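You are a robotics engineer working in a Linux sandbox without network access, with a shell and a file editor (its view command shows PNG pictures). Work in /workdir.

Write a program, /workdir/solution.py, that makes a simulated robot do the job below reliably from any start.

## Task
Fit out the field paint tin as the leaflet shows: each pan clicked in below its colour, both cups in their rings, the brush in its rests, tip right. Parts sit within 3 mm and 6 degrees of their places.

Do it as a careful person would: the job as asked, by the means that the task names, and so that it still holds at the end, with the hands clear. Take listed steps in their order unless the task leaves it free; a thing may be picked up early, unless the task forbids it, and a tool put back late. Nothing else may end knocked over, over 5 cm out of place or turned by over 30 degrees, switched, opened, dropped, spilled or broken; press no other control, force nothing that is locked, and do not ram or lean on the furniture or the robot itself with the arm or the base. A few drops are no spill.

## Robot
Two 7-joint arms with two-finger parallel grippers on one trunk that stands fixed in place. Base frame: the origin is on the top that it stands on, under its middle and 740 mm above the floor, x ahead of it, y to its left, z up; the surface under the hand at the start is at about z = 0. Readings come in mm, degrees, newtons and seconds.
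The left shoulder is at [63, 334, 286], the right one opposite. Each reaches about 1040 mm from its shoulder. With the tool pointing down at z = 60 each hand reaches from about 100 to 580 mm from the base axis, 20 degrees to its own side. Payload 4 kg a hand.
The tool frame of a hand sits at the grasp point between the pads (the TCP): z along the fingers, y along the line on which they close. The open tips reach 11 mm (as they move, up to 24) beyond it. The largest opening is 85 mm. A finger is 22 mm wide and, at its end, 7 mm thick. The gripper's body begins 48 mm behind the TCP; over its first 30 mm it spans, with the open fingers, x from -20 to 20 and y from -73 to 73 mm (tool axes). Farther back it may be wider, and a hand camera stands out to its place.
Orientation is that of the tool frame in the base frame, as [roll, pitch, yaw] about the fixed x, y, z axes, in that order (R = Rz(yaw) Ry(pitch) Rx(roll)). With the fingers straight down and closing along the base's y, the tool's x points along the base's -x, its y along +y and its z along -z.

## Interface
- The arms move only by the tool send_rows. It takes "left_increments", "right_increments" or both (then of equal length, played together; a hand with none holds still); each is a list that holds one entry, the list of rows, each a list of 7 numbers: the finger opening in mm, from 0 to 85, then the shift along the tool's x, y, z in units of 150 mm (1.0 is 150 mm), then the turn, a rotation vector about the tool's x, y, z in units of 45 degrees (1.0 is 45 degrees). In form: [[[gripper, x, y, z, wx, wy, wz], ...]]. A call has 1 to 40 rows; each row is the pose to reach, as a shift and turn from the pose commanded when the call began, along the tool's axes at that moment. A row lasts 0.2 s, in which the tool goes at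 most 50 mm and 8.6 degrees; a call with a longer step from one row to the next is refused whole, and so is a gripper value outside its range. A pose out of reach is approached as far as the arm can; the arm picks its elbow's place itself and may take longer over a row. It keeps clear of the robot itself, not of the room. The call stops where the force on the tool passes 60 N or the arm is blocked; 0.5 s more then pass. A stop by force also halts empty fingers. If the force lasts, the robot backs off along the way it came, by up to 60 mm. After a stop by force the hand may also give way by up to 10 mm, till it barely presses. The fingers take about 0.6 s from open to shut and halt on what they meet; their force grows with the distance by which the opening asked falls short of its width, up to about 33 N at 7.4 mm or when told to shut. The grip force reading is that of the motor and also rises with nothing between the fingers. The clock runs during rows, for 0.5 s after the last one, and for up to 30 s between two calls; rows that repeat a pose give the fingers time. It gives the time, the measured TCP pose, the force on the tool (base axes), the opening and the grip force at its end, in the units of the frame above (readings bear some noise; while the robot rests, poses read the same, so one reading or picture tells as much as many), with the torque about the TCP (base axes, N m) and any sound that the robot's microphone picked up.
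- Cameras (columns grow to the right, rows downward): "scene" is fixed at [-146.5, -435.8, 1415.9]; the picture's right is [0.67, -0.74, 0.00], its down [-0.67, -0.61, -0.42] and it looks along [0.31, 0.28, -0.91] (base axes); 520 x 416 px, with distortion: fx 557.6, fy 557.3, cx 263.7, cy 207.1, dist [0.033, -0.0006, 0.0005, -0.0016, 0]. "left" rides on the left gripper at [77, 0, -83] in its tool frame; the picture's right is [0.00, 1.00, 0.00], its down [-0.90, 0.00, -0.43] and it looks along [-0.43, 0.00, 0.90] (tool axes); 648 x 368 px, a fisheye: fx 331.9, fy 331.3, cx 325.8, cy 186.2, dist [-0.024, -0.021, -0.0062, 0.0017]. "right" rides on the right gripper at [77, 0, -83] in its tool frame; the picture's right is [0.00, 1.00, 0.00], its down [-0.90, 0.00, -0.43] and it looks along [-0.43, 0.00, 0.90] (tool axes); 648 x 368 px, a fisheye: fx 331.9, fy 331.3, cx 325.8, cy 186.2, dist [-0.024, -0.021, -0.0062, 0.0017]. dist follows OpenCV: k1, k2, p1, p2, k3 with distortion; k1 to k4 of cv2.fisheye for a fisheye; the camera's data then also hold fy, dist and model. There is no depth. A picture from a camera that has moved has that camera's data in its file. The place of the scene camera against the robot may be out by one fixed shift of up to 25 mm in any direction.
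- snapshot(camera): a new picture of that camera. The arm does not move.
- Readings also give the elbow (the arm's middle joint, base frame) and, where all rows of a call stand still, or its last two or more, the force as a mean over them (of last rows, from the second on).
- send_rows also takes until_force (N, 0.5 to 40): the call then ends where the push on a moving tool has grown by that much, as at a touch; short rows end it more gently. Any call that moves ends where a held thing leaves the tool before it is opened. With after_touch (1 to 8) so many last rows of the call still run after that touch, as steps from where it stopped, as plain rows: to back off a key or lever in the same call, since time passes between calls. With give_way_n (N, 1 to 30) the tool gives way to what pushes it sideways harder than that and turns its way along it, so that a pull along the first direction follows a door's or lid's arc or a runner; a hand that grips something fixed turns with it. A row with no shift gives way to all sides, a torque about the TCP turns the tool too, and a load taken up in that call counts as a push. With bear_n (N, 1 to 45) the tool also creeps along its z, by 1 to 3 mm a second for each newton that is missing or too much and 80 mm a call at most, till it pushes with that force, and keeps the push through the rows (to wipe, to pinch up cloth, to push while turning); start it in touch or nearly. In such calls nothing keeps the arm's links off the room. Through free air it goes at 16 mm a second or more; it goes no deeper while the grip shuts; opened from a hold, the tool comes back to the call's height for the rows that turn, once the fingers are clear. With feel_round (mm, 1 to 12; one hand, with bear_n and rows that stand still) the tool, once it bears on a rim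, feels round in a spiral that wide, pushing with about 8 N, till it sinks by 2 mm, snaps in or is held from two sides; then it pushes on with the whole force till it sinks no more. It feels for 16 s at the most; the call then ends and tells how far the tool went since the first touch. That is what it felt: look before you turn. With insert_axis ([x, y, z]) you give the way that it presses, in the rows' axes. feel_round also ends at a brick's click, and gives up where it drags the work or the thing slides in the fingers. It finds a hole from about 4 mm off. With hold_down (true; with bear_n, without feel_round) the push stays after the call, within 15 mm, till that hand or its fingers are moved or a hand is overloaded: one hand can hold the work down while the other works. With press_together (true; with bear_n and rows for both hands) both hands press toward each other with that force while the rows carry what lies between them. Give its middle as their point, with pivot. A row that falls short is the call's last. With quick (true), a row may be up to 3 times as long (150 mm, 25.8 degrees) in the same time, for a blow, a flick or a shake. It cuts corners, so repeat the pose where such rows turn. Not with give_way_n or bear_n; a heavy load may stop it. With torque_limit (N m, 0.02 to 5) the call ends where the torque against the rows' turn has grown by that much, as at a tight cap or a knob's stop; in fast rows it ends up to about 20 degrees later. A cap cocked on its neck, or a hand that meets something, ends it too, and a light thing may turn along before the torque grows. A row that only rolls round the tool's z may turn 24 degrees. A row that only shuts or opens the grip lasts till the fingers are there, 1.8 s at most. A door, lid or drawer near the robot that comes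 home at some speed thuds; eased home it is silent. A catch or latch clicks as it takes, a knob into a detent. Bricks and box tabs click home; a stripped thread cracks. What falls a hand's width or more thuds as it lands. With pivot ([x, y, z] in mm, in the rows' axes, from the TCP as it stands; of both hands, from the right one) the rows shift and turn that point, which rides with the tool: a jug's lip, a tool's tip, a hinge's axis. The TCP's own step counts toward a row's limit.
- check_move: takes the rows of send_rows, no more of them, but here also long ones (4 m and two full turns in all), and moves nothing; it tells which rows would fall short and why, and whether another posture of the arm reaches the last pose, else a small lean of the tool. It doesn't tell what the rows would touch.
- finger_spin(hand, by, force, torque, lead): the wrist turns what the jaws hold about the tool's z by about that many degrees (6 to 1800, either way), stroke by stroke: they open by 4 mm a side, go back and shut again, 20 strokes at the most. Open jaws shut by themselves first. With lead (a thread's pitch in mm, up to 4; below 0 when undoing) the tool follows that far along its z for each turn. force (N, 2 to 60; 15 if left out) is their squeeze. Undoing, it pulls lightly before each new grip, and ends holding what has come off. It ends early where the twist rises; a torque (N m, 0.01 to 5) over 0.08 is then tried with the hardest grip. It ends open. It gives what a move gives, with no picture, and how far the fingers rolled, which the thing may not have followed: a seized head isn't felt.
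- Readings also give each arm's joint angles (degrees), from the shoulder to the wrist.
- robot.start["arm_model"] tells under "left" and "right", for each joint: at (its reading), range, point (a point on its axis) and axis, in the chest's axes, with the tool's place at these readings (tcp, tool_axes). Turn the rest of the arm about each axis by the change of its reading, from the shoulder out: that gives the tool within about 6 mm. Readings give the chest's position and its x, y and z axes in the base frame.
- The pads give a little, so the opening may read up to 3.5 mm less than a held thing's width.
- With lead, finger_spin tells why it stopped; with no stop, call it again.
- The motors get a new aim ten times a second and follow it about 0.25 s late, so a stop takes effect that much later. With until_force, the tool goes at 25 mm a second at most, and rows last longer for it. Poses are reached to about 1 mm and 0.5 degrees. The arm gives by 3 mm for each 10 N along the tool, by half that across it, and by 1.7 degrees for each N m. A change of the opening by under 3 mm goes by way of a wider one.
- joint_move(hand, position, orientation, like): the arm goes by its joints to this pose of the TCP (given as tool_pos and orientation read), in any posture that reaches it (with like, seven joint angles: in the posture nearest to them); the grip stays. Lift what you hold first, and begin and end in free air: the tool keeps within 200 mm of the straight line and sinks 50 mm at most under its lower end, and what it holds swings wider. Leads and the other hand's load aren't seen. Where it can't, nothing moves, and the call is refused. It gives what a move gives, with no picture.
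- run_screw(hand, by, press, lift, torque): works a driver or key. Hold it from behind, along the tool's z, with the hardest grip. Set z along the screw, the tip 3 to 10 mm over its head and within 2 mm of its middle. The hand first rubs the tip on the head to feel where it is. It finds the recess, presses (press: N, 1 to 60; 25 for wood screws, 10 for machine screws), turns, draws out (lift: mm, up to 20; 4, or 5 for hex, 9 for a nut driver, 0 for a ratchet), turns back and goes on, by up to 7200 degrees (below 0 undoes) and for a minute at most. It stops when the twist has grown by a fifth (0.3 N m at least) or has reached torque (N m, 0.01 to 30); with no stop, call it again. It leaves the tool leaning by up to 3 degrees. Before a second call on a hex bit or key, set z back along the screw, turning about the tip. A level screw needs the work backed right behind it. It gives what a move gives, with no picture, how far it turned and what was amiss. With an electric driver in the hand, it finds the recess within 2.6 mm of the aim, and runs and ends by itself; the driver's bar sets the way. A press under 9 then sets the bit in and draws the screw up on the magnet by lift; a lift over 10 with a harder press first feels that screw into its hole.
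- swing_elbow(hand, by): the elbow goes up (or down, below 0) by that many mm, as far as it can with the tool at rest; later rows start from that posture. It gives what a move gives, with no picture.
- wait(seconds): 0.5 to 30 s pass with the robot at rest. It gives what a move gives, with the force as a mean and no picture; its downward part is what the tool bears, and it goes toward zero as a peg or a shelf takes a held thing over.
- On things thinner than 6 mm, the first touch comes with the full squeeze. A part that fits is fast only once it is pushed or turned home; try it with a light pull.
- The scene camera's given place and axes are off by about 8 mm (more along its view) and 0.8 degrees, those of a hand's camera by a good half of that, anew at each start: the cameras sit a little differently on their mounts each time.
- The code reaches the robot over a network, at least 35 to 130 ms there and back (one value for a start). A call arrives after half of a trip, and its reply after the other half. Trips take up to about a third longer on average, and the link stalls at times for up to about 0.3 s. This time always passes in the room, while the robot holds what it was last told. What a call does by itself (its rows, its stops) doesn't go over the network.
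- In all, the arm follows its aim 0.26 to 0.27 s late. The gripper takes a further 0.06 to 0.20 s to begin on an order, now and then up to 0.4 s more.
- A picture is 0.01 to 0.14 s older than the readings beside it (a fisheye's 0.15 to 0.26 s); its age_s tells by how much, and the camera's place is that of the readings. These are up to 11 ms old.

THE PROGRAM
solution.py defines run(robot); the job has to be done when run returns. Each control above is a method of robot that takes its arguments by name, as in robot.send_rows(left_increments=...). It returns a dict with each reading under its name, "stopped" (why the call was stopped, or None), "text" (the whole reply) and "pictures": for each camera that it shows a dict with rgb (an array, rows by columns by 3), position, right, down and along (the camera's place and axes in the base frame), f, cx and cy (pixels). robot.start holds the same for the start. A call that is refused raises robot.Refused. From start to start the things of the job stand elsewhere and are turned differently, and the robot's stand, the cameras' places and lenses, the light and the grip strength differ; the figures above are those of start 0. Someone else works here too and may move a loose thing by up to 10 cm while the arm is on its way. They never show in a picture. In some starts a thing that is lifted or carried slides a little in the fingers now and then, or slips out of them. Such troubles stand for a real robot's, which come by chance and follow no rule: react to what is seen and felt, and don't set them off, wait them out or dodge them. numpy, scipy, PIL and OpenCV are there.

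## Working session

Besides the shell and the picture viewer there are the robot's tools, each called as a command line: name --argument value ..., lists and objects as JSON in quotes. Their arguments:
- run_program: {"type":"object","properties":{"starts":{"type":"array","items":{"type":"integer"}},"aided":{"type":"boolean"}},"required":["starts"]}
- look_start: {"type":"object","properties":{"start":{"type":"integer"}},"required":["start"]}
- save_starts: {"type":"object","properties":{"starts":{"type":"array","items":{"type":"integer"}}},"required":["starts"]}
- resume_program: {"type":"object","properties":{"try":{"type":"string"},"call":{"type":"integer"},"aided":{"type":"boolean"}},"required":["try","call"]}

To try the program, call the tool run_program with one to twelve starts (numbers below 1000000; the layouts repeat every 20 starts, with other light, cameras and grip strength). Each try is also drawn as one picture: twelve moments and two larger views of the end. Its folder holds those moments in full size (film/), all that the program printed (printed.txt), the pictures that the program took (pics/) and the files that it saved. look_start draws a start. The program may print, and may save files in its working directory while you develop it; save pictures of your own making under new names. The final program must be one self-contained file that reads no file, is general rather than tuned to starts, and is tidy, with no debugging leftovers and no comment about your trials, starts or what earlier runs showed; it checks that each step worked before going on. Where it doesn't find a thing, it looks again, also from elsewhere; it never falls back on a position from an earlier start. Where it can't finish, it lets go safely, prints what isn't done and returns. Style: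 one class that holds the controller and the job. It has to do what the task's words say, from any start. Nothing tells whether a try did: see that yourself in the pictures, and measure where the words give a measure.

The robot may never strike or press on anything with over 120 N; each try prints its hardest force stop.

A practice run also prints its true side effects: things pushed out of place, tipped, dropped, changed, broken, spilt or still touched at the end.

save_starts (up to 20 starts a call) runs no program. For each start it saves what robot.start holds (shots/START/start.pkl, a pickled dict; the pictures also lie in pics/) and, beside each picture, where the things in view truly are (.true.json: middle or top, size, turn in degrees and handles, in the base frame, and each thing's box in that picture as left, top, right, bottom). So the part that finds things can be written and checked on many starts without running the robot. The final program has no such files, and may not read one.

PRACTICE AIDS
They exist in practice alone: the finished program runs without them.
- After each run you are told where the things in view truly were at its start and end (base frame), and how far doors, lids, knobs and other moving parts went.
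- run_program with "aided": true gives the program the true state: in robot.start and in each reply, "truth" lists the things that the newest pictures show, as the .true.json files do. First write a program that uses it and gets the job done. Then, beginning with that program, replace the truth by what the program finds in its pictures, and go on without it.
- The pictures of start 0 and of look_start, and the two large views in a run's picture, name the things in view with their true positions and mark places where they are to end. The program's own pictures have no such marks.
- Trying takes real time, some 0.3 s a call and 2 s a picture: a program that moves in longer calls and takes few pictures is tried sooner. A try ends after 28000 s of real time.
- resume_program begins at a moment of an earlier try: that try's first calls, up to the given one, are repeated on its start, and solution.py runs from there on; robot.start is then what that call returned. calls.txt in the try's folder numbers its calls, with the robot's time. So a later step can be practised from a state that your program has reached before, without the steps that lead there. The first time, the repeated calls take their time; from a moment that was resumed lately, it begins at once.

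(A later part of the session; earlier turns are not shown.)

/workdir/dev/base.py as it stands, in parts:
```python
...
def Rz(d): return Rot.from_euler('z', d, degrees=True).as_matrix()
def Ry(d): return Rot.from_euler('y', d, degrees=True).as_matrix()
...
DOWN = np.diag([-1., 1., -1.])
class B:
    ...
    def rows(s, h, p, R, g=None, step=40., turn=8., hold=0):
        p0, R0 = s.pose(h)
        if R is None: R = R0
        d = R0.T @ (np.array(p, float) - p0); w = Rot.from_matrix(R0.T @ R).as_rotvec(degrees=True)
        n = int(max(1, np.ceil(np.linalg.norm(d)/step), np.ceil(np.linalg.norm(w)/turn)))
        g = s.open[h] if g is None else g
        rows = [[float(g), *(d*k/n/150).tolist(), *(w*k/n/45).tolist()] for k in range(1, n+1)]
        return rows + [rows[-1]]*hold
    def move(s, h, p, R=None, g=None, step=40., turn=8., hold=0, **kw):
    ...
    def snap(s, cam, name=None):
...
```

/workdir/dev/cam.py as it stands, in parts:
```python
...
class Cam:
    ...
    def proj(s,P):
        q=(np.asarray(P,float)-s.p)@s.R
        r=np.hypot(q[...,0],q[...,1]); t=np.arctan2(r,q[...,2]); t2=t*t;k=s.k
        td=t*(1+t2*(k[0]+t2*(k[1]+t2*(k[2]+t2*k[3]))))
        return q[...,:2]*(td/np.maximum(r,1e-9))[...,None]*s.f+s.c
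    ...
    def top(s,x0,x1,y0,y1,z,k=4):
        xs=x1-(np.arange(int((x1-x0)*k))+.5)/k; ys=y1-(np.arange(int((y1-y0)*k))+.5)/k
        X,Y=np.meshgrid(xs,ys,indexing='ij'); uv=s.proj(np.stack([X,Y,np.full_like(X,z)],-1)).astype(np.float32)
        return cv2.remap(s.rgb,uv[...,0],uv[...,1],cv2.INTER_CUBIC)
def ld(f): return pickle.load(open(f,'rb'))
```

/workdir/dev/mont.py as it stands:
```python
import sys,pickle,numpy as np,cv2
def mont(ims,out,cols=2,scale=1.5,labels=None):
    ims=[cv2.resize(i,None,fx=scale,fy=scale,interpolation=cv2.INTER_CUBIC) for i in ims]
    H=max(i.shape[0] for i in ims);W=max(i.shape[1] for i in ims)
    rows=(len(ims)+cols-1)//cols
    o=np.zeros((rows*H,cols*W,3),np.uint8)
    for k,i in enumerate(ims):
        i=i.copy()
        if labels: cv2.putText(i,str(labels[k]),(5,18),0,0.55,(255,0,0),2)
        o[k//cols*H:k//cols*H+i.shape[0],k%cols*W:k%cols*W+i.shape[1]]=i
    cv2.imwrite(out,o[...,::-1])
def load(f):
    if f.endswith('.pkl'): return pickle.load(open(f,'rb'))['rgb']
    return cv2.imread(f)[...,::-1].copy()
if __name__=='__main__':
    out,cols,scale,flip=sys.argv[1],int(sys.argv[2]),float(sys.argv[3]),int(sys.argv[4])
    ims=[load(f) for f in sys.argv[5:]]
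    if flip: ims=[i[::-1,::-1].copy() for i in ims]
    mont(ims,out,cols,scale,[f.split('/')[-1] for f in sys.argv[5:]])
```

```bash
cd /workdir; cat > dev/ba.py <<'EOF'
import sys; sys.path.insert(0,'/workdir/dev')
from cam import *
import glob
from scipy.optimize import least_squares
from scipy.ndimage import map_coordinates, gaussian_filter
np.set_printoptions(precision=3,suppress=True,linewidth=160)
def chroma(rgb):
    a=rgb.astype(np.float32); return a.max(-1)-a.min(-1), a
def model(g):
    # g: x0,y0,z,yaw,pitch,w,l
    x0,y0,z,yaw,pitch,w,l=g
    P=[];N=[]
    for i in range(9):
        yc=(4-i)*pitch
        for t in np.linspace(-.42,.42,10):
            for s in (-1,1): P.append([t*l,yc+s*w/2,0]);N.append([0,s,0])
        for t in np.linspace(-.35,.35,5):
            for s in (-1,1): P.append([s*l/2,yc+t*w,0]);N.append([s,0,0])
    R=Rot.from_euler('z',yaw,degrees=True).as_matrix()
    return np.array(P)@R.T+[x0,y0,z], np.array(N)@R.T
def measure(c,g,span):
    P,N=model(g); ts=np.linspace(-span,span,41)
    Q=P[:,None]+N[:,None]*ts[None,:,None]; uv=c.proj(Q)
    a=c.rgb.astype(np.float32); m=a.min(-1)
    v=map_coordinates(m,[uv[...,1],uv[...,0]],order=1,cval=np.nan)
    mx=map_coordinates(a.max(-1),[uv[...,1],uv[...,0]],order=1,cval=np.nan)
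    lo=v[:,:5].mean(1);hi=v[:,-5:].mean(1)
    ok=np.isfinite(v).all(1)&(hi-lo>50)&(mx.min(1)>90)
    w=(v-lo[:,None])/(hi-lo+1e-6)[:,None]
    t=span-(np.clip(w,0,1).mean(1))*2*span*41/40+span/40
    ok&=np.abs(w[:,-8:]-1).max(1)<.25
    e=c.proj(P+N*np.nan_to_num(t)[:,None])
    return ok,e
def res(c,g,ok,e):
    P,N=model(g); P=P[ok];N=N[ok]
    T=np.cross(N,[0,0,1]); u=c.proj(P); t=c.proj(P+T*.5)-u; t/=np.linalg.norm(t,axis=1)[:,None]
    d=e[ok]-u; return d[:,0]*t[:,1]-d[:,1]*t[:,0]
if __name__=='__main__':
  for h in ('right','left'):
    D=[ld(f) for f in sorted(glob.glob(f'/workdir/runs/004_start5/v_{h}[01]*.pkl'))]
    # coarse start by template
    best=None
    c=Cam(D[0]); im=c.top(350,470,-230,70,23,2).astype(float); ch=(im.max(-1)-im.min(-1))>70
    n,lab,st,cen=cv2.connectedComponentsWithStats(ch.astype(np.uint8))
    print(h,[(np.round(470-cc[1]/2,1),np.round(70-cc[0]/2,1),s[2]/2,s[3]/2) for cc,s in zip(cen[1:],st[1:]) if s[4]>1500])
EOF
python3 dev/ba.py
```

```text
right [(np.float64(412.0), np.float64(26.2), np.float64(23.5), np.float64(49.5)), (np.float64(412.0), np.float64(-0.6), np.float64(23.0), np.float64(49.0)), (np.float64(412.3), np.float64(-27.6), np.float64(22.5), np.float64(48.5)), (np.float64(410.9), np.float64(-54.5), np.float64(21.5), np.float64(46.5)), (np.float64(411.5), np.float64(-162.6), np.float64(19.5), np.float64(43.5)), (np.float64(412.1), np.float64(-189.6), np.float64(19.0), np.float64(44.0)), (np.float64(410.2), np.float64(-108.5), np.float64(20.0), np.float64(42.0)), (np.float64(410.3), np.float64(-135.6), np.float64(19.5), np.float64(39.5))]
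left [(np.float64(404.7), np.float64(24.6), np.float64(22.0), np.float64(46.0)), (np.float64(404.8), np.float64(-1.4), np.float64(21.0), np.float64(46.0)), (np.float64(404.7), np.float64(-27.6), np.float64(21.5), np.float64(45.5)), (np.float64(404.1), np.float64(-105.8), np.float64(20.5), np.float64(45.0)), (np.float64(403.7), np.float64(-131.9), np.float64(19.5), np.float64(43.5)), (np.float64(399.6), np.float64(-158.1), np.float64(18.5), np.float64(35.0)), (np.float64(397.8), np.float64(-53.5), np.float64(20.0), np.float64(32.0))]
```

```bash
cd /workdir; cat > dev/ba2.py <<'EOF'
from ba import *
out={}
for h,g0 in (('right',[411,-81.5,23,0,27,21,48]),('left',[404.5,-79.5,23,0,26.2,21,46])):
    D=[ld(f) for f in sorted(glob.glob(f'/workdir/runs/004_start5/v_{h}[01]*.pkl'))]
    for nc in (6,9):
      x=np.r_[g0,np.zeros(nc)].astype(float) if nc==6 else np.r_[x,0,0,0]
      for it,(use,span) in enumerate([([0,1],3),([0,1,2,3],3),([0,1,2,3,4,7],3),(range(16),3),(range(16),2.4),(range(16),2),(range(16),2)]):
        if nc==9 and it<5: continue
        DD=[D[i] for i in use]
        M=[measure(Cam(d,x[7:]),x[:7],span) for d in DD]
        f=lambda x: np.concatenate([res(Cam(d,x[7:]),x[:7],*m) for d,m in zip(DD,M)]+[x[7:10]/4,x[10:13]/.5])
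        s=least_squares(f,x,loss='soft_l1',f_scale=.4); x=s.x
      print(h,x,len(s.fun),np.std(s.fun))
      print('  ',[ (int(m[0].sum()),round(float(np.std(res(Cam(d,x[7:]),x[:7],*m))),2)) for d,m in zip(DD,M) if m[0].sum()])
      out[h,nc]=x
      if nc==6:
        for d,m in zip(DD,M):
          if m[0].sum()>100:
            s=least_squares(lambda c:res(Cam(d,c),x[:7],*m),x[7:],loss='soft_l1',f_scale=.4); print('     ',s.x-x[7:],np.std(s.fun))
pickle.dump(out,open('/workdir/dev/cal5.pkl','wb'))
EOF
cd dev; python3 ba2.py
```

```text
right [400.844 -80.049  28.758  -0.092  25.986  20.322  46.351   0.956  -5.726  -1.287   0.444   0.212   0.381] 3389 0.20490289895338298
   [(268, 0.17), (245, 0.24), (254, 0.2), (265, 0.16), (270, 0.14), (255, 0.26), (227, 0.2), (270, 0.14), (270, 0.19), (222, 0.32), (195, 0.27), (137, 0.13), (141, 0.12), (185, 0.17), (179, 0.09)]
      [ 0.053 -0.258  0.058 -0.045 -0.011  0.051] 0.14864046882374804
      [-0.077 -0.199  0.241 -0.044 -0.008 -0.001] 0.16963736199448434
      [ 0.184  0.543 -0.198  0.134 -0.04   0.04 ] 0.16900598455451474
      [-0.005  0.533 -0.106  0.12   0.006 -0.072] 0.12509651670530814
      [-0.22   0.145 -0.156  0.059  0.061 -0.023] 0.10654899074230077
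      [-0.954  0.253 -0.271  0.059  0.18   0.027] 0.15334853378458566
      [-0.782  0.547 -0.033  0.143  0.244  0.038] 0.16513086809398209
      [ 0.04  -0.352  0.161 -0.092  0.016  0.054] 0.12080602264089482
      [-0.439  0.01  -0.21  -0.002  0.07   0.042] 0.13988043756792473
      [ 0.519  0.058  0.426  0.022 -0.138 -0.009] 0.21478803411012204
      [ 0.355  0.093 -0.16   0.066 -0.042  0.12 ] 0.19827209761153913
      [ 0.171 -0.195  0.494 -0.103 -0.057  0.038] 0.09723717487128643
      [-0.125  0.003 -0.094  0.016  0.016  0.007] 0.10258426437257258
      [-0.372 -0.175 -0.311 -0.023  0.073 -0.06 ] 0.08470882134053843
      [ 0.017 -0.327  0.123 -0.071  0.008  0.031] 0.08733063979363881
right [400.841 -80.076  28.738  -0.125  25.984  20.323  46.343   1.134  -5.678  -1.043   0.479  -0.044   0.419  -0.083  -1.183  -0.113] 3391 0.20040913564770038
   [(268, 0.16), (245, 0.24), (254, 0.2), (265, 0.17), (270, 0.14), (255, 0.25), (227, 0.2), (270, 0.14), (270, 0.2), (222, 0.28), (195, 0.27), (135, 0.13), (143, 0.11), (187, 0.17), (179, 0.09)]
left [401.294 -79.85   28.643   0.052  26.017  20.581  46.716  -0.808  -1.149  -6.688  -0.08   -0.095   0.056] 3468 0.31498250300488984
   [(189, 0.73), (270, 0.2), (262, 0.29), (259, 0.32), (270, 0.15), (270, 0.2), (264, 0.22), (246, 0.4), (242, 0.19), (230, 0.21), (186, 0.31), (144, 0.16), (98, 0.31), (185, 0.13), (178, 0.37), (169, 0.22)]
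      [ 1.26  -2.288  0.587 -0.458 -0.102 -0.23 ] 0.18528531069583604
      [-0.161 -0.067  0.012 -0.039  0.029 -0.008] 0.1747241369503348
      [-0.014 -0.925  0.099 -0.157  0.     0.062] 0.16469198375681932
      [-0.144  0.994 -0.067  0.167  0.008 -0.048] 0.17118952743563837
      [-0.128 -0.501 -0.012 -0.088  0.034  0.051] 0.11169205790816004
      [-0.282  0.677 -0.495  0.145  0.066  0.001] 0.15671505203832878
      [ 0.055  0.378  0.235  0.117 -0.024  0.085] 0.15022651279815077
      [-0.614  0.925  0.156  0.109  0.115 -0.042] 0.11430058074604567
      [ 0.42  -0.199  0.071 -0.079 -0.069  0.007] 0.11840024241844858
      [ 0.177  0.467  0.01   0.162 -0.089  0.003] 0.15499312396172718
      [-0.532 -0.287 -0.506  0.     0.202  0.012] 0.16619669038105023
      [ 0.147 -0.314 -0.042 -0.028 -0.009 -0.068] 0.08518320153237602
      [-0.036  0.409 -0.044  0.09  -0.019 -0.016] 0.060477339014088485
      [0.246 0.178 0.101 0.109 0.021 0.135] 0.15315339205990083
      [ 0.212  1.636 -0.377  0.436 -0.032  0.031] 0.12855891092425684
left [401.297 -79.846  28.624   0.055  26.01   20.578  46.714  -0.899  -1.179  -6.503   0.06   -0.085   0.065  -0.05   -0.083  -0.827] 3468 0.3129958438922868
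   [(189, 0.72), (270, 0.2), (262, 0.29), (258, 0.32), (270, 0.15), (270, 0.2), (264, 0.21), (246, 0.4), (242, 0.19), (230, 0.21), (186, 0.32), (144, 0.14), (98, 0.28), (185, 0.12), (178, 0.37), (170, 0.24)]
```

```bash
cd /workdir/dev; cat > geo.py <<'EOF'
from ba import *
cal=pickle.load(open('/workdir/dev/cal5.pkl','rb'))
C={h:[Cam(ld(f),cal[h,6][7:]) for f in sorted(glob.glob(f'/workdir/runs/004_start5/v_{h}[01]*.pkl'))] for h in ('right','left')}
def grid(im,x0,x1,y0,y1,k,ox=305,oy=-80,step=10):
    im=im.copy()
    for x in np.arange(np.ceil((x0-ox)/step)*step,x1-ox,step):
        r=int(round((x1-x-ox)*k-.5)); cv2.line(im,(0,r),(14,r),(255,0,0),1); cv2.putText(im,'%d'%x,(16,r+4),0,.4,(255,0,0),1)
    for y in np.arange(np.ceil((y0-oy)/step)*step,y1-oy,step):
        c=int(round((y1-y-oy)*k-.5)); cv2.line(im,(c,0),(c,14),(255,0,0),1); cv2.putText(im,'%d'%y,(c-10,26),0,.4,(255,0,0),1)
    return im
if __name__=='__main__':
    box=(240,370,-150,-10); k=7
    ims=[grid(C['right'][i].top(*box,26,k),*box,k) for i in (15,1,6,8)]
    cv2.imwrite('/workdir/view/a.png',np.vstack([np.hstack(ims[:2]),np.hstack(ims[2:])])[...,::-1])
EOF
python3 geo.py
```

```text
(no output)
```

View /workdir/view/a.png

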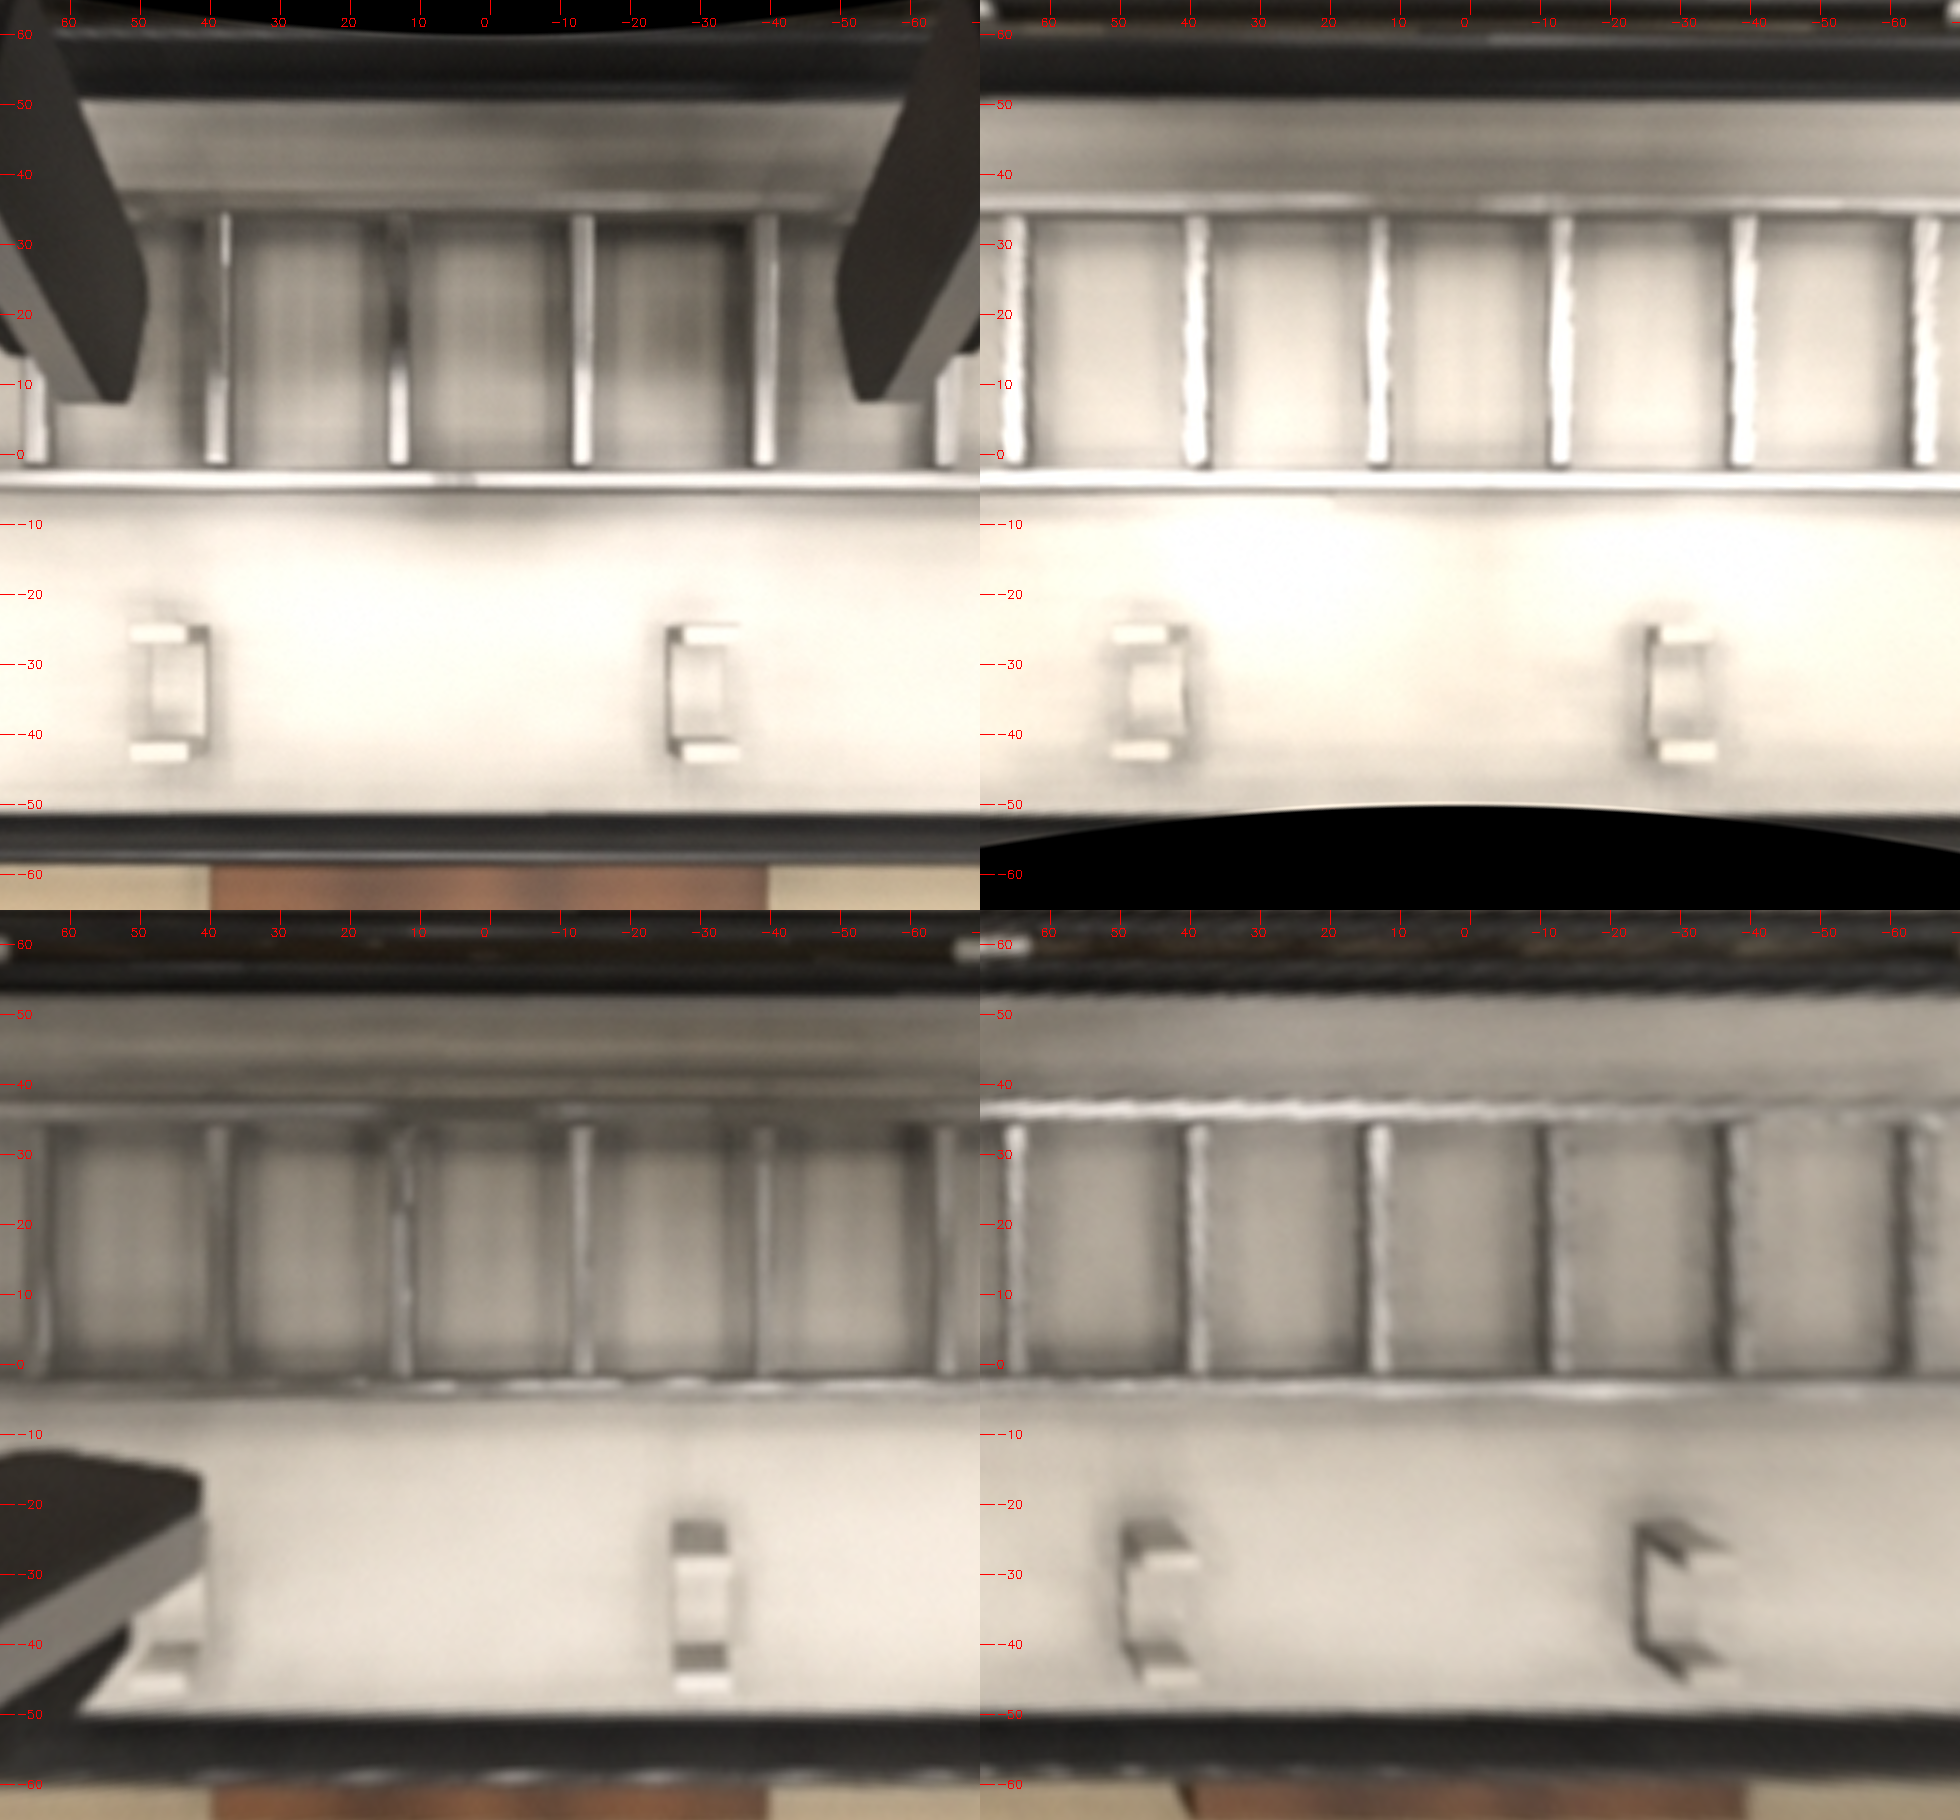

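```bash
cd /workdir/dev; cat > geo2.py <<'EOF'
from geo import *
k=6
ims=[]
for box,idx in (((265,345,35,120),(11,13,0,5)),((265,345,-280,-195),(12,14,0,8))):
    ims.append(np.hstack([grid(C['right'][i].top(*box,34,k),*box,k) for i in idx]))
cv2.imwrite('/workdir/view/a.png',np.vstack(ims)[...,::-1])
EOF
python3 geo2.py; R=../runs/004_start5; python3 mont.py ../view/b.png 2 1.2 0 $R/v_right_g{60,40,22,0}.pkl
```

```text
(no output)
```

View /workdir/view/a.png

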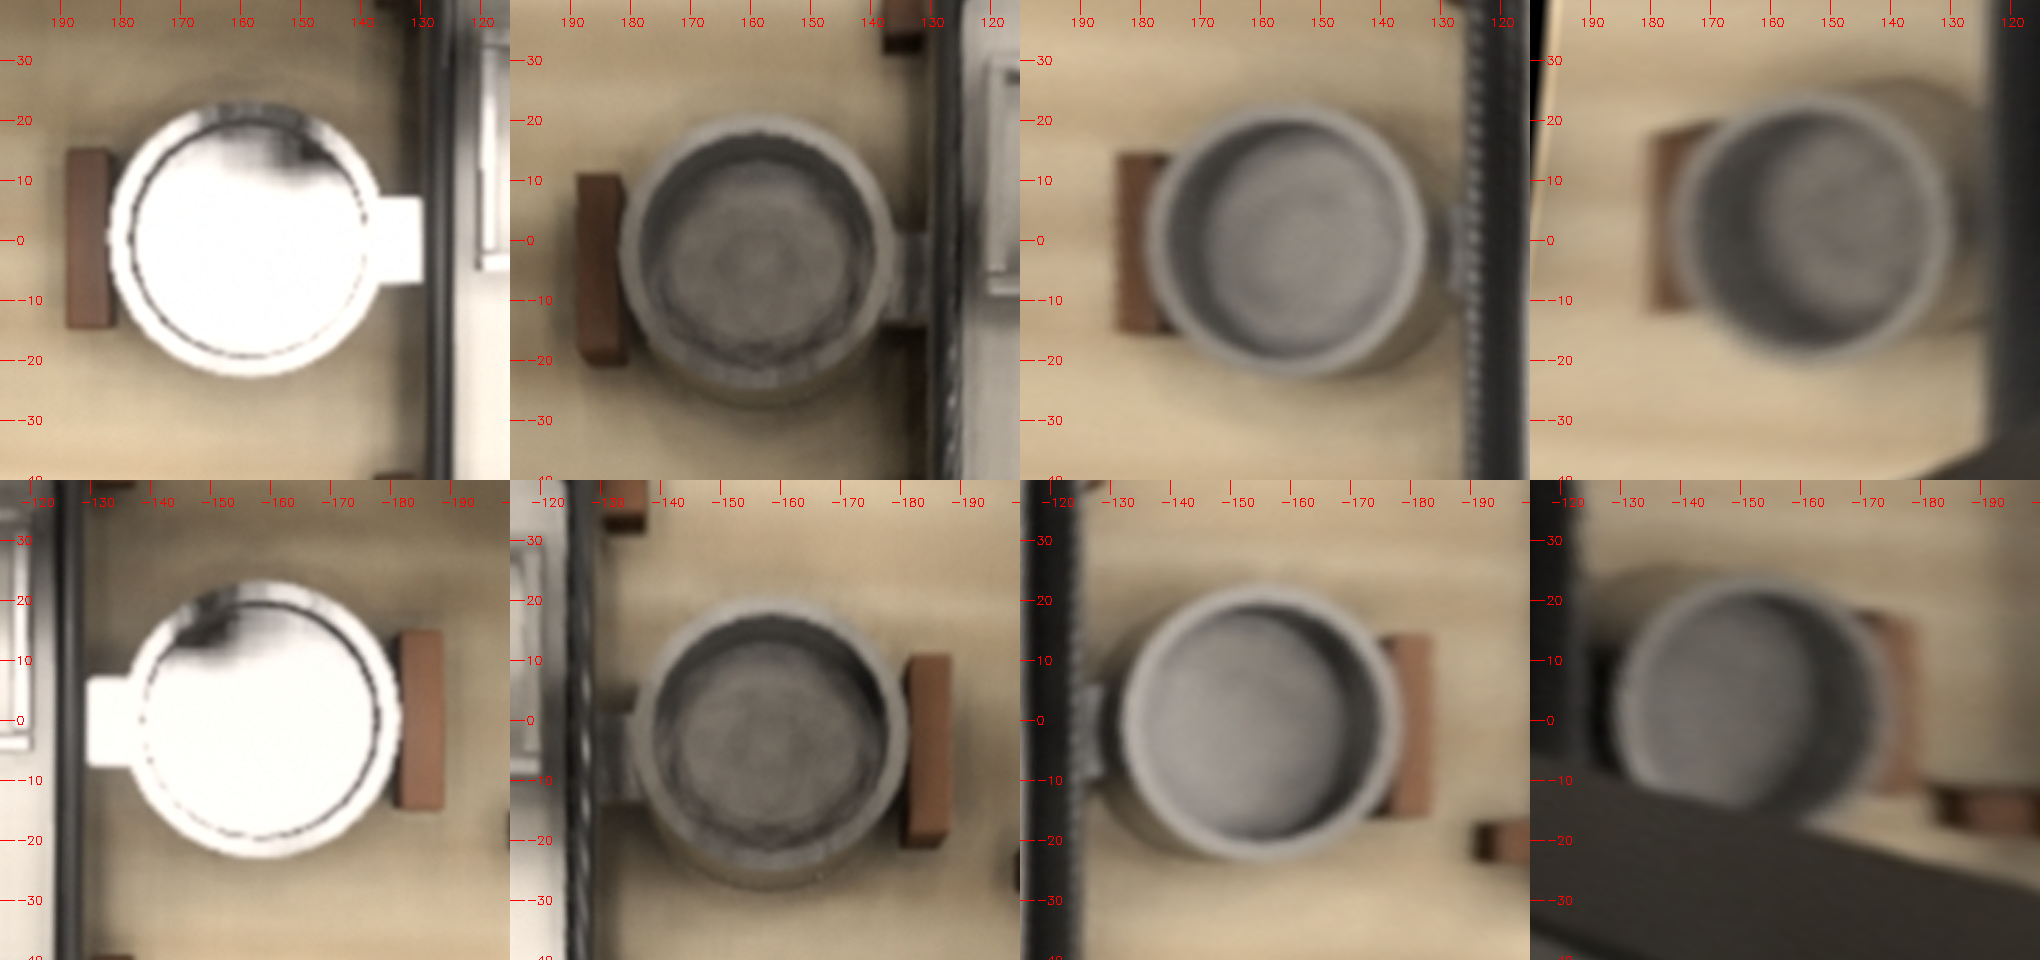

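View /workdir/view/b.png

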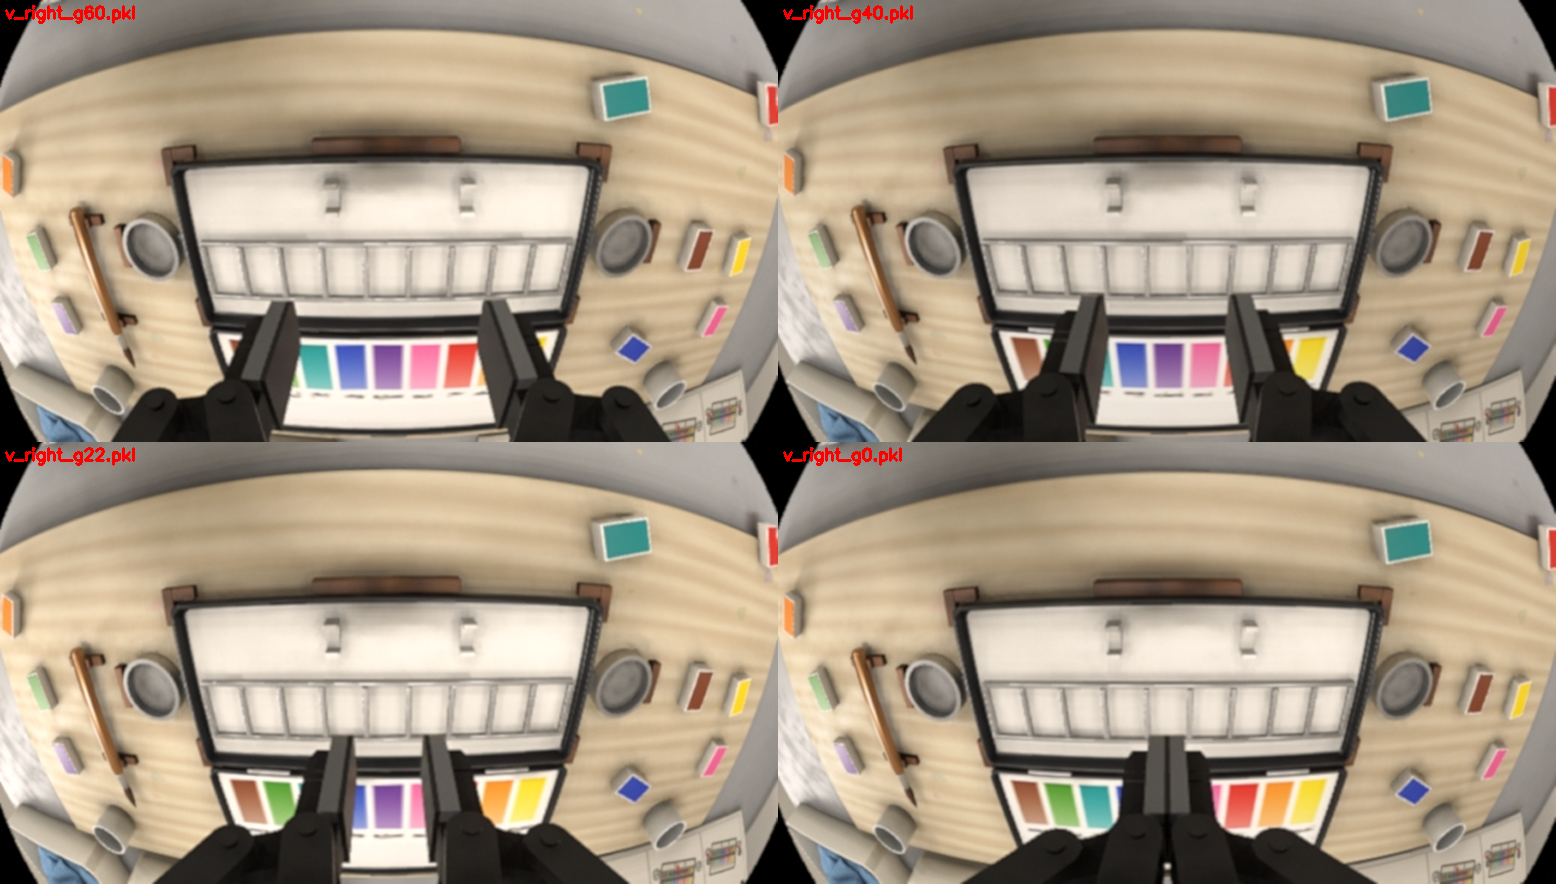

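```bash
cd /workdir; cat > dev/kin.py <<'EOF'
class Arm:
    def __init__(s, m, chest):
        s.at = np.radians(m['at']); s.rng = np.radians(m['range'])
        s.pt = np.array(m['point']) + chest; s.ax = np.array(m['axis']); s.ax /= np.linalg.norm(s.ax, axis=1)[:, None]
        s.tcp = np.array(m['tcp']) + chest; s.R = np.array(m['tool_axes']).T
    def fk(s, q):
        R = np.eye(3); t = np.zeros(3); pts = []; axs = []
        Ms = Rot.from_rotvec(s.ax * (q - s.at)[:, None]).as_matrix()
        for M, p, a in zip(Ms, s.pt, s.ax):
            pts.append(R @ p + t); axs.append(R @ a)
            t = R @ (p - M @ p) + t; R = R @ M
        return R @ s.tcp + t, R @ s.R, np.array(pts), np.array(axs)
    def ik(s, p, R, q, ref=None, n=60):
        q = np.array(q, float); ref = q.copy() if ref is None else ref
        for _ in range(n):
            P, Q, pts, axs = s.fk(q)
            e = np.r_[(p - P) / 300, Rot.from_matrix(R @ Q.T).as_rotvec()]
            J = np.vstack([np.cross(axs, P - pts).T / 300, axs.T])
            Ji = J.T @ np.linalg.inv(J @ J.T + 1e-3 * np.eye(6))
            d = Ji @ e + (np.eye(7) - Ji @ J) @ (ref - q) * .2
            q = np.clip(q + d / max(1, np.abs(d).max() / .3), s.rng[:, 0], s.rng[:, 1])
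        P, Q, _, _ = s.fk(q)
        return q, np.linalg.norm(P - p), np.degrees(Rot.from_matrix(R @ Q.T).magnitude())
EOF
cat dev/base.py dev/kin.py > solution.py; cat >> solution.py <<'EOF'

CAM = np.array([76.5, 0, -82.8]); AX = np.array([-0.43, 0, 0.903])
def look(target, R, dist):
    return np.array(target) - R @ AX * dist - R @ CAM
def tool(yaw, tilt=0): return Rz(yaw-180) @ Ry(tilt) @ DOWN

def run(robot):
    b = B(robot)
    tr = {t['name']: t for t in robot.start['truth']}
    tx, ty = tr['field paint tin']['centre'][:2]
    arms = {h: Arm(robot.start['arm_model'][h], np.array(robot.start['chest position'])) for h in ('left', 'right')}
    def jm(h, p, R):
        q, e1, e2 = arms[h].ik(np.array(p, float), R, np.radians([0, 30, 0, 100, 0, 50, 0]), np.radians([0, 30, 0, 100, 0, 50, 0]))
        print('ik', np.degrees(q).round(), e1, e2)
        t = b.last['time_s']
        b.last = robot.joint_move(hand=h, position=[float(x) for x in p], orientation=Rot.from_matrix(R).as_euler('xyz', degrees=True).tolist(), like=np.degrees(q).tolist())
        print('jm', b.last['time_s'] - t, b.last[h+'_tool_pos'], b.last[h+'_orientation'], b.last[h+'_joint angles'], b.last['text'].split('\n')[-1], b.last['stopped'])
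    jm('right', [330, -330, 250], tool(60))
    jm('left', [330, 200, 250], tool(-60))
    def raw(h, rows, **kw):
        b.last = robot.send_rows(**{h+'_increments': [rows]}, **kw)
        print('raw', rows[-1], b.last['time_s'], b.last[h+'_tool_pos'], b.last[h+'_orientation'], b.last[h+'_joint angles'])
    for k in range(4): raw('right', [[85, 0,0,0, 0,0,0]])
    for k in range(6): raw('right', [[85, 0,0,.3/150, 0,0,0]])
    for k in range(8): raw('right', [[85, 0,0,(-1)**k*20/150, 0,0,0]])
    r = robot.check_move(right_increments=[[[85, 0,0,1, 0,0,0], [85, -3,0,1, 0,0,0]]]); print({k: v for k, v in r.items() if k != 'truth'})
    r = robot.check_move(right_increments=[[[85, 0,0,1, 0,0,0]]]); print({k: v for k, v in r.items() if k != 'truth'})
    r = robot.check_move(right_increments=[[[85, 0,0,0, 0,0,3], [85, 0,0,0, 0,0,6]]]); print({k: v for k, v in r.items() if k != 'truth'})
    # views of other hand and the mount
    R = tool(-90) @ Ry(-35)
    b.move('left', [330, 100, 300], tool(-90), hold=2)
    b.move('left', [330, 0, 300], tool(90, -0) @ Rz(180) @ Ry(0), hold=2)
    b.move('left', [330, 120, 250], tool(-60), hold=2)
    for k, (p, yaw) in enumerate((([150, 120, 130], 40), ([170, 0, 200], 0), ([130, 170, 130], 80))):
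        b.move('left', p, tool(yaw), hold=2); b.snap('left', f'mount{k}')
    b.move('left', [300, 150, 150], tool(-30), hold=2)
    # yellow
    c = np.array(tr['yellow paint pan']['centre']); yaw = tr['yellow paint pan']['yaw']
    b.move('left', c + [0, 0, 60], tool(yaw), g=50, hold=2); b.snap('left', 'pre')
    b.move('left', c + [0, 0, 60], tool(yaw), g=50, hold=1)
    b.move('left', c + [0, 0, 7 - 6 + 23], tool(yaw), step=15, hold=1); b.snap('left', 'at')
    raw('left', [[0, 0,0,0, 0,0,0]] * 2); b.open['left'] = 0
    print(b.last['left_opening'], b.last['left_grip_force'], b.last['left_force'])
    b.move('left', c + [0, 0, 70], tool(yaw), step=15); b.snap('left', 'held')
    bay = np.array([tx + 16, ty + 104, 0])
    b.move('left', bay + [0, 0, 90], tool(-90), hold=1)
    b.move('left', bay + [0, 0, 62], tool(-90), hold=1); b.snap('left', 'over')
    for k in range(14):
        raw('left', [[0, 0,0,1.2/150, 0,0,0]] * 2); print(b.last['left_force'], b.last['left_wrist_torque'], [l for l in b.last['text'].split('\n')[19:]], [k for k in b.last if 'left' not in k and 'right' not in k])
        if b.last['left_force'][2] > 25: break
    b.snap('left', 'in')
    raw('left', [[46, 0,0,0, 0,0,0]] * 3); b.open['left'] = 46
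    b.move('left', bay + [0, 0, 90], tool(-90), step=15); r = b.snap('left', 'after')
    print([t for t in r['truth'] if 'yellow' in t['name']])
    # leaflet close-up
    L = np.array(tr['paint tin leaflet']['centre'])
    b.move('left', [400, L[1] - 150, 200], tool(-120), g=85)
    for k, (dy, x, z) in enumerate(((-155, -75, 150), (-155, -60, 135), (-50, -70, 145))):
        R = tool(180, -15)
        b.move('left', [L[0] + x, L[1] + dy, z], R, hold=2); b.snap('left', f'leaf{k}')
    b.move('left', [400, L[1] - 150, 200], tool(-120), g=85)
EOF
```

```text
(no output)
```

run_program --starts '[5]' --aided true

```text
start 5: the program ran to its end; ended at 85 s after 70 calls; force stops 0; side effects: none; picture: runs/005_start5/film.png
truly, at the start (base frame, mm): water cup middle [460.0, 190.0, 35.0], turned -90.0 degrees; water cup middle [460.0, -350.0, 35.0], turned -90.0 degrees; pocket brush middle [349.0, -305.0, 30.0], turned -90.0 degrees; yellow paint pan middle [320.0, 230.0, 25.0], turned -83.0 degrees; orange paint pan middle [238.0, -402.0, 25.0], turned -116.0 degrees; red paint pan middle [181.0, 234.0, 25.0], turned 104.0 degrees; pink paint pan middle [390.0, 230.0, 25.0], turned -98.0 degrees; purple paint pan middle [380.0, -380.0, 25.0], turned -86.0 degrees; blue paint pan middle [402.0, 124.0, 25.0], turned -32.0 degrees; teal paint pan middle [207.0, 58.0, 25.0], turned 15.0 degrees; green paint pan middle [310.0, -380.0, 25.0], turned -82.0 degrees; brown paint pan middle [310.0, 160.0, 25.0], turned -93.0 degrees; field paint tin lid middle [423.0, -80.0, 28.0], turned to -0.0 degrees (shut 180.0, open 0.0); field paint tin middle [305.0, -80.0, 26.0], turned -90.0 degrees; drawing board middle [345.0, -80.0, 15.0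], turned -90.0 degrees; paint tin leaflet middle [630.0, 220.0, 133.0], turned -90.0 degrees
truly, at the end (base frame, mm): water cup middle [460.0, 190.0, 35.0], turned -90.0 degrees; water cup middle [460.0, -350.0, 35.0], turned -90.0 degrees; pocket brush middle [349.0, -305.0, 30.0], turned -90.0 degrees; yellow paint pan middle [320.0, 230.0, 25.0], turned -83.0 degrees; orange paint pan middle [238.0, -402.0, 25.0], turned -116.0 degrees; red paint pan middle [181.0, 234.0, 25.0], turned 104.0 degrees; pink paint pan middle [390.0, 230.0, 25.0], turned -98.0 degrees; purple paint pan middle [380.0, -380.0, 25.0], turned -86.0 degrees; blue paint pan middle [402.0, 124.0, 25.0], turned -32.0 degrees; teal paint pan middle [207.0, 58.0, 25.0], turned 15.0 degrees; green paint pan middle [310.0, -380.0, 25.0], turned -82.0 degrees; brown paint pan middle [310.0, 160.0, 25.0], turned -93.0 degrees; field paint tin lid middle [425.0, -81.0, 32.0], turned to -0.0 degrees (shut 180.0, open 0.0); drawing board middle [345.0, -80.0, 15.0], turned -90.0 degrees; field paint tin middle [306.0, -80.0, 30.0], turned -90.0 degrees; paint tin leaflet middle [630.0, 220.0, 133.0], turned -90.0 degrees
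truly, parts that move: field paint tin lid turns from 180 (shut) to 0 (open) degrees: -0 at the start, -0 to -0 on the way, -0 at the end
6.0, 70.2, -81.3, 112.6, 74.6, 74.9, -25.0]
[0.1, 0.1, -0.7] [0.03, 0.02, 0.03] ['chest axes: [[1.0, 0.0, 0.0], [0.0, 1.0, 0.0], [0.0, 0.0, 1.0]]', 'hardest press of base, trunk or arm so far: 77 N', 'stops so far: 4'] ['stopped', 'text', 'time_s', 'chest position', 'chest axes', 'hardest press of base, trunk or arm so far', 'stops so far', 'truth', 'pictures']
raw [0, 0, 0, 0.008, 0, 0, 0] 71.4 [322.3, 24.0, 47.5] [-179.9, 0.0, -90.0] [6.0, 70.3, -81.2, 112.7, 74.7, 74.8, -25.1]
[-0.3, -0.2, -0.4] [0.02, 0.01, 0.03] ['chest axes: [[1.0, 0.0, 0.0], [0.0, 1.0, 0.0], [0.0, 0.0, 1.0]]', 'hardest press of base, trunk or arm so far: 77 N', 'stops so far: 4'] ['stopped', 'text', 'time_s', 'chest position', 'chest axes', 'hardest press of base, trunk or arm so far', 'stops so far', 'truth', 'pictures']
raw [0, 0, 0, 0.008, 0, 0, 0] 72.4 [321.9, 24.0, 46.3] [-179.9, 0.0, -90.0] [6.0, 70.4, -81.1, 112.7, 74.9, 74.7, -25.2]
[0.0, 0.1, -0.3] [0.01, -0.03, 0.02] ['chest axes: [[1.0, 0.0, 0.0], [0.0, 1.0, 0.0], [0.0, 0.0, 1.0]]', 'hardest press of base, trunk or arm so far: 77 N', 'stops so far: 4'] ['stopped', 'text', 'time_s', 'chest position', 'chest axes', 'hardest press of base, trunk or arm so far', 'stops so far', 'truth', 'pictures']
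raw [46, 0, 0, 0, 0, 0, 0] 74.1 [321.4, 23.4, 45.6] [179.9, 0.1, -90.0] [6.2, 70.5, -81.0, 112.5, 74.7, 74.7, -25.1]
move left [321.  24.  90.] -> [321.4  24.3  91.1] [-179.9, -0.1, -90.0] F [1.0, 0.6, -1.2] op 45.2 0.0 stop None None J [4.9, 66.2, -85.5, 111.0, 69.1, 77.7, -22.7]
[{'name': 'yellow paint pan', 'centre': [320.0, 230.0, 25.0], 'size': [22.0, 36.0, 14.0], 'yaw': -83.0, 'tilt': 0, 'foot_top_z': [18.0, 32.0]}]
move left [400.  70. 200.] -> [399.2  71.6 198.6] [-179.9, -0.3, -120.0] F [0.3, -0.1, -0.2] op 85.1 0.2 stop None None J [-6.0, 65.3, -101.0, 98.3, 63.8, 96.1, 23.8]
move left [555.  65. 150.] -> [556.1  63.5 151.3] [179.9, 15.2, 179.9] F [-0.2, -0.8, -0.4] op 85.1 0.1 stop None None J [-4.8, 72.2, -94.3, 89.6, 87.3, 93.2, 95.0]
move left [570.  65. 135.] -> [569.3  65.  134.4] [179.8, 14.8, 179.8] F [-0.2, 0.5, 0.7] op 85.1 0.1 stop None None J [-4.9, 73.7, -92.7, 88.0, 88.5, 91.7, 96.8]
move left [560. 170. 145.] -> [559.8 169.3 144.8] [-180.0, 15.1, -179.8] F [-0.5, -0.6, -0.8] op 85.1 0.1 stop None None J [-20.0, 73.1, -97.4, 99.2, 87.0, 91.8, 99.6]
move left [400.  70. 200.] -> [400.4  70.9 200.8] [180.0, 0.0, -119.9] F [0.9, 0.6, 0.1] op 85.1 0.0 stop None None J [-6.5, 61.5, -96.8, 97.7, 60.8, 92.3, 26.4]
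```

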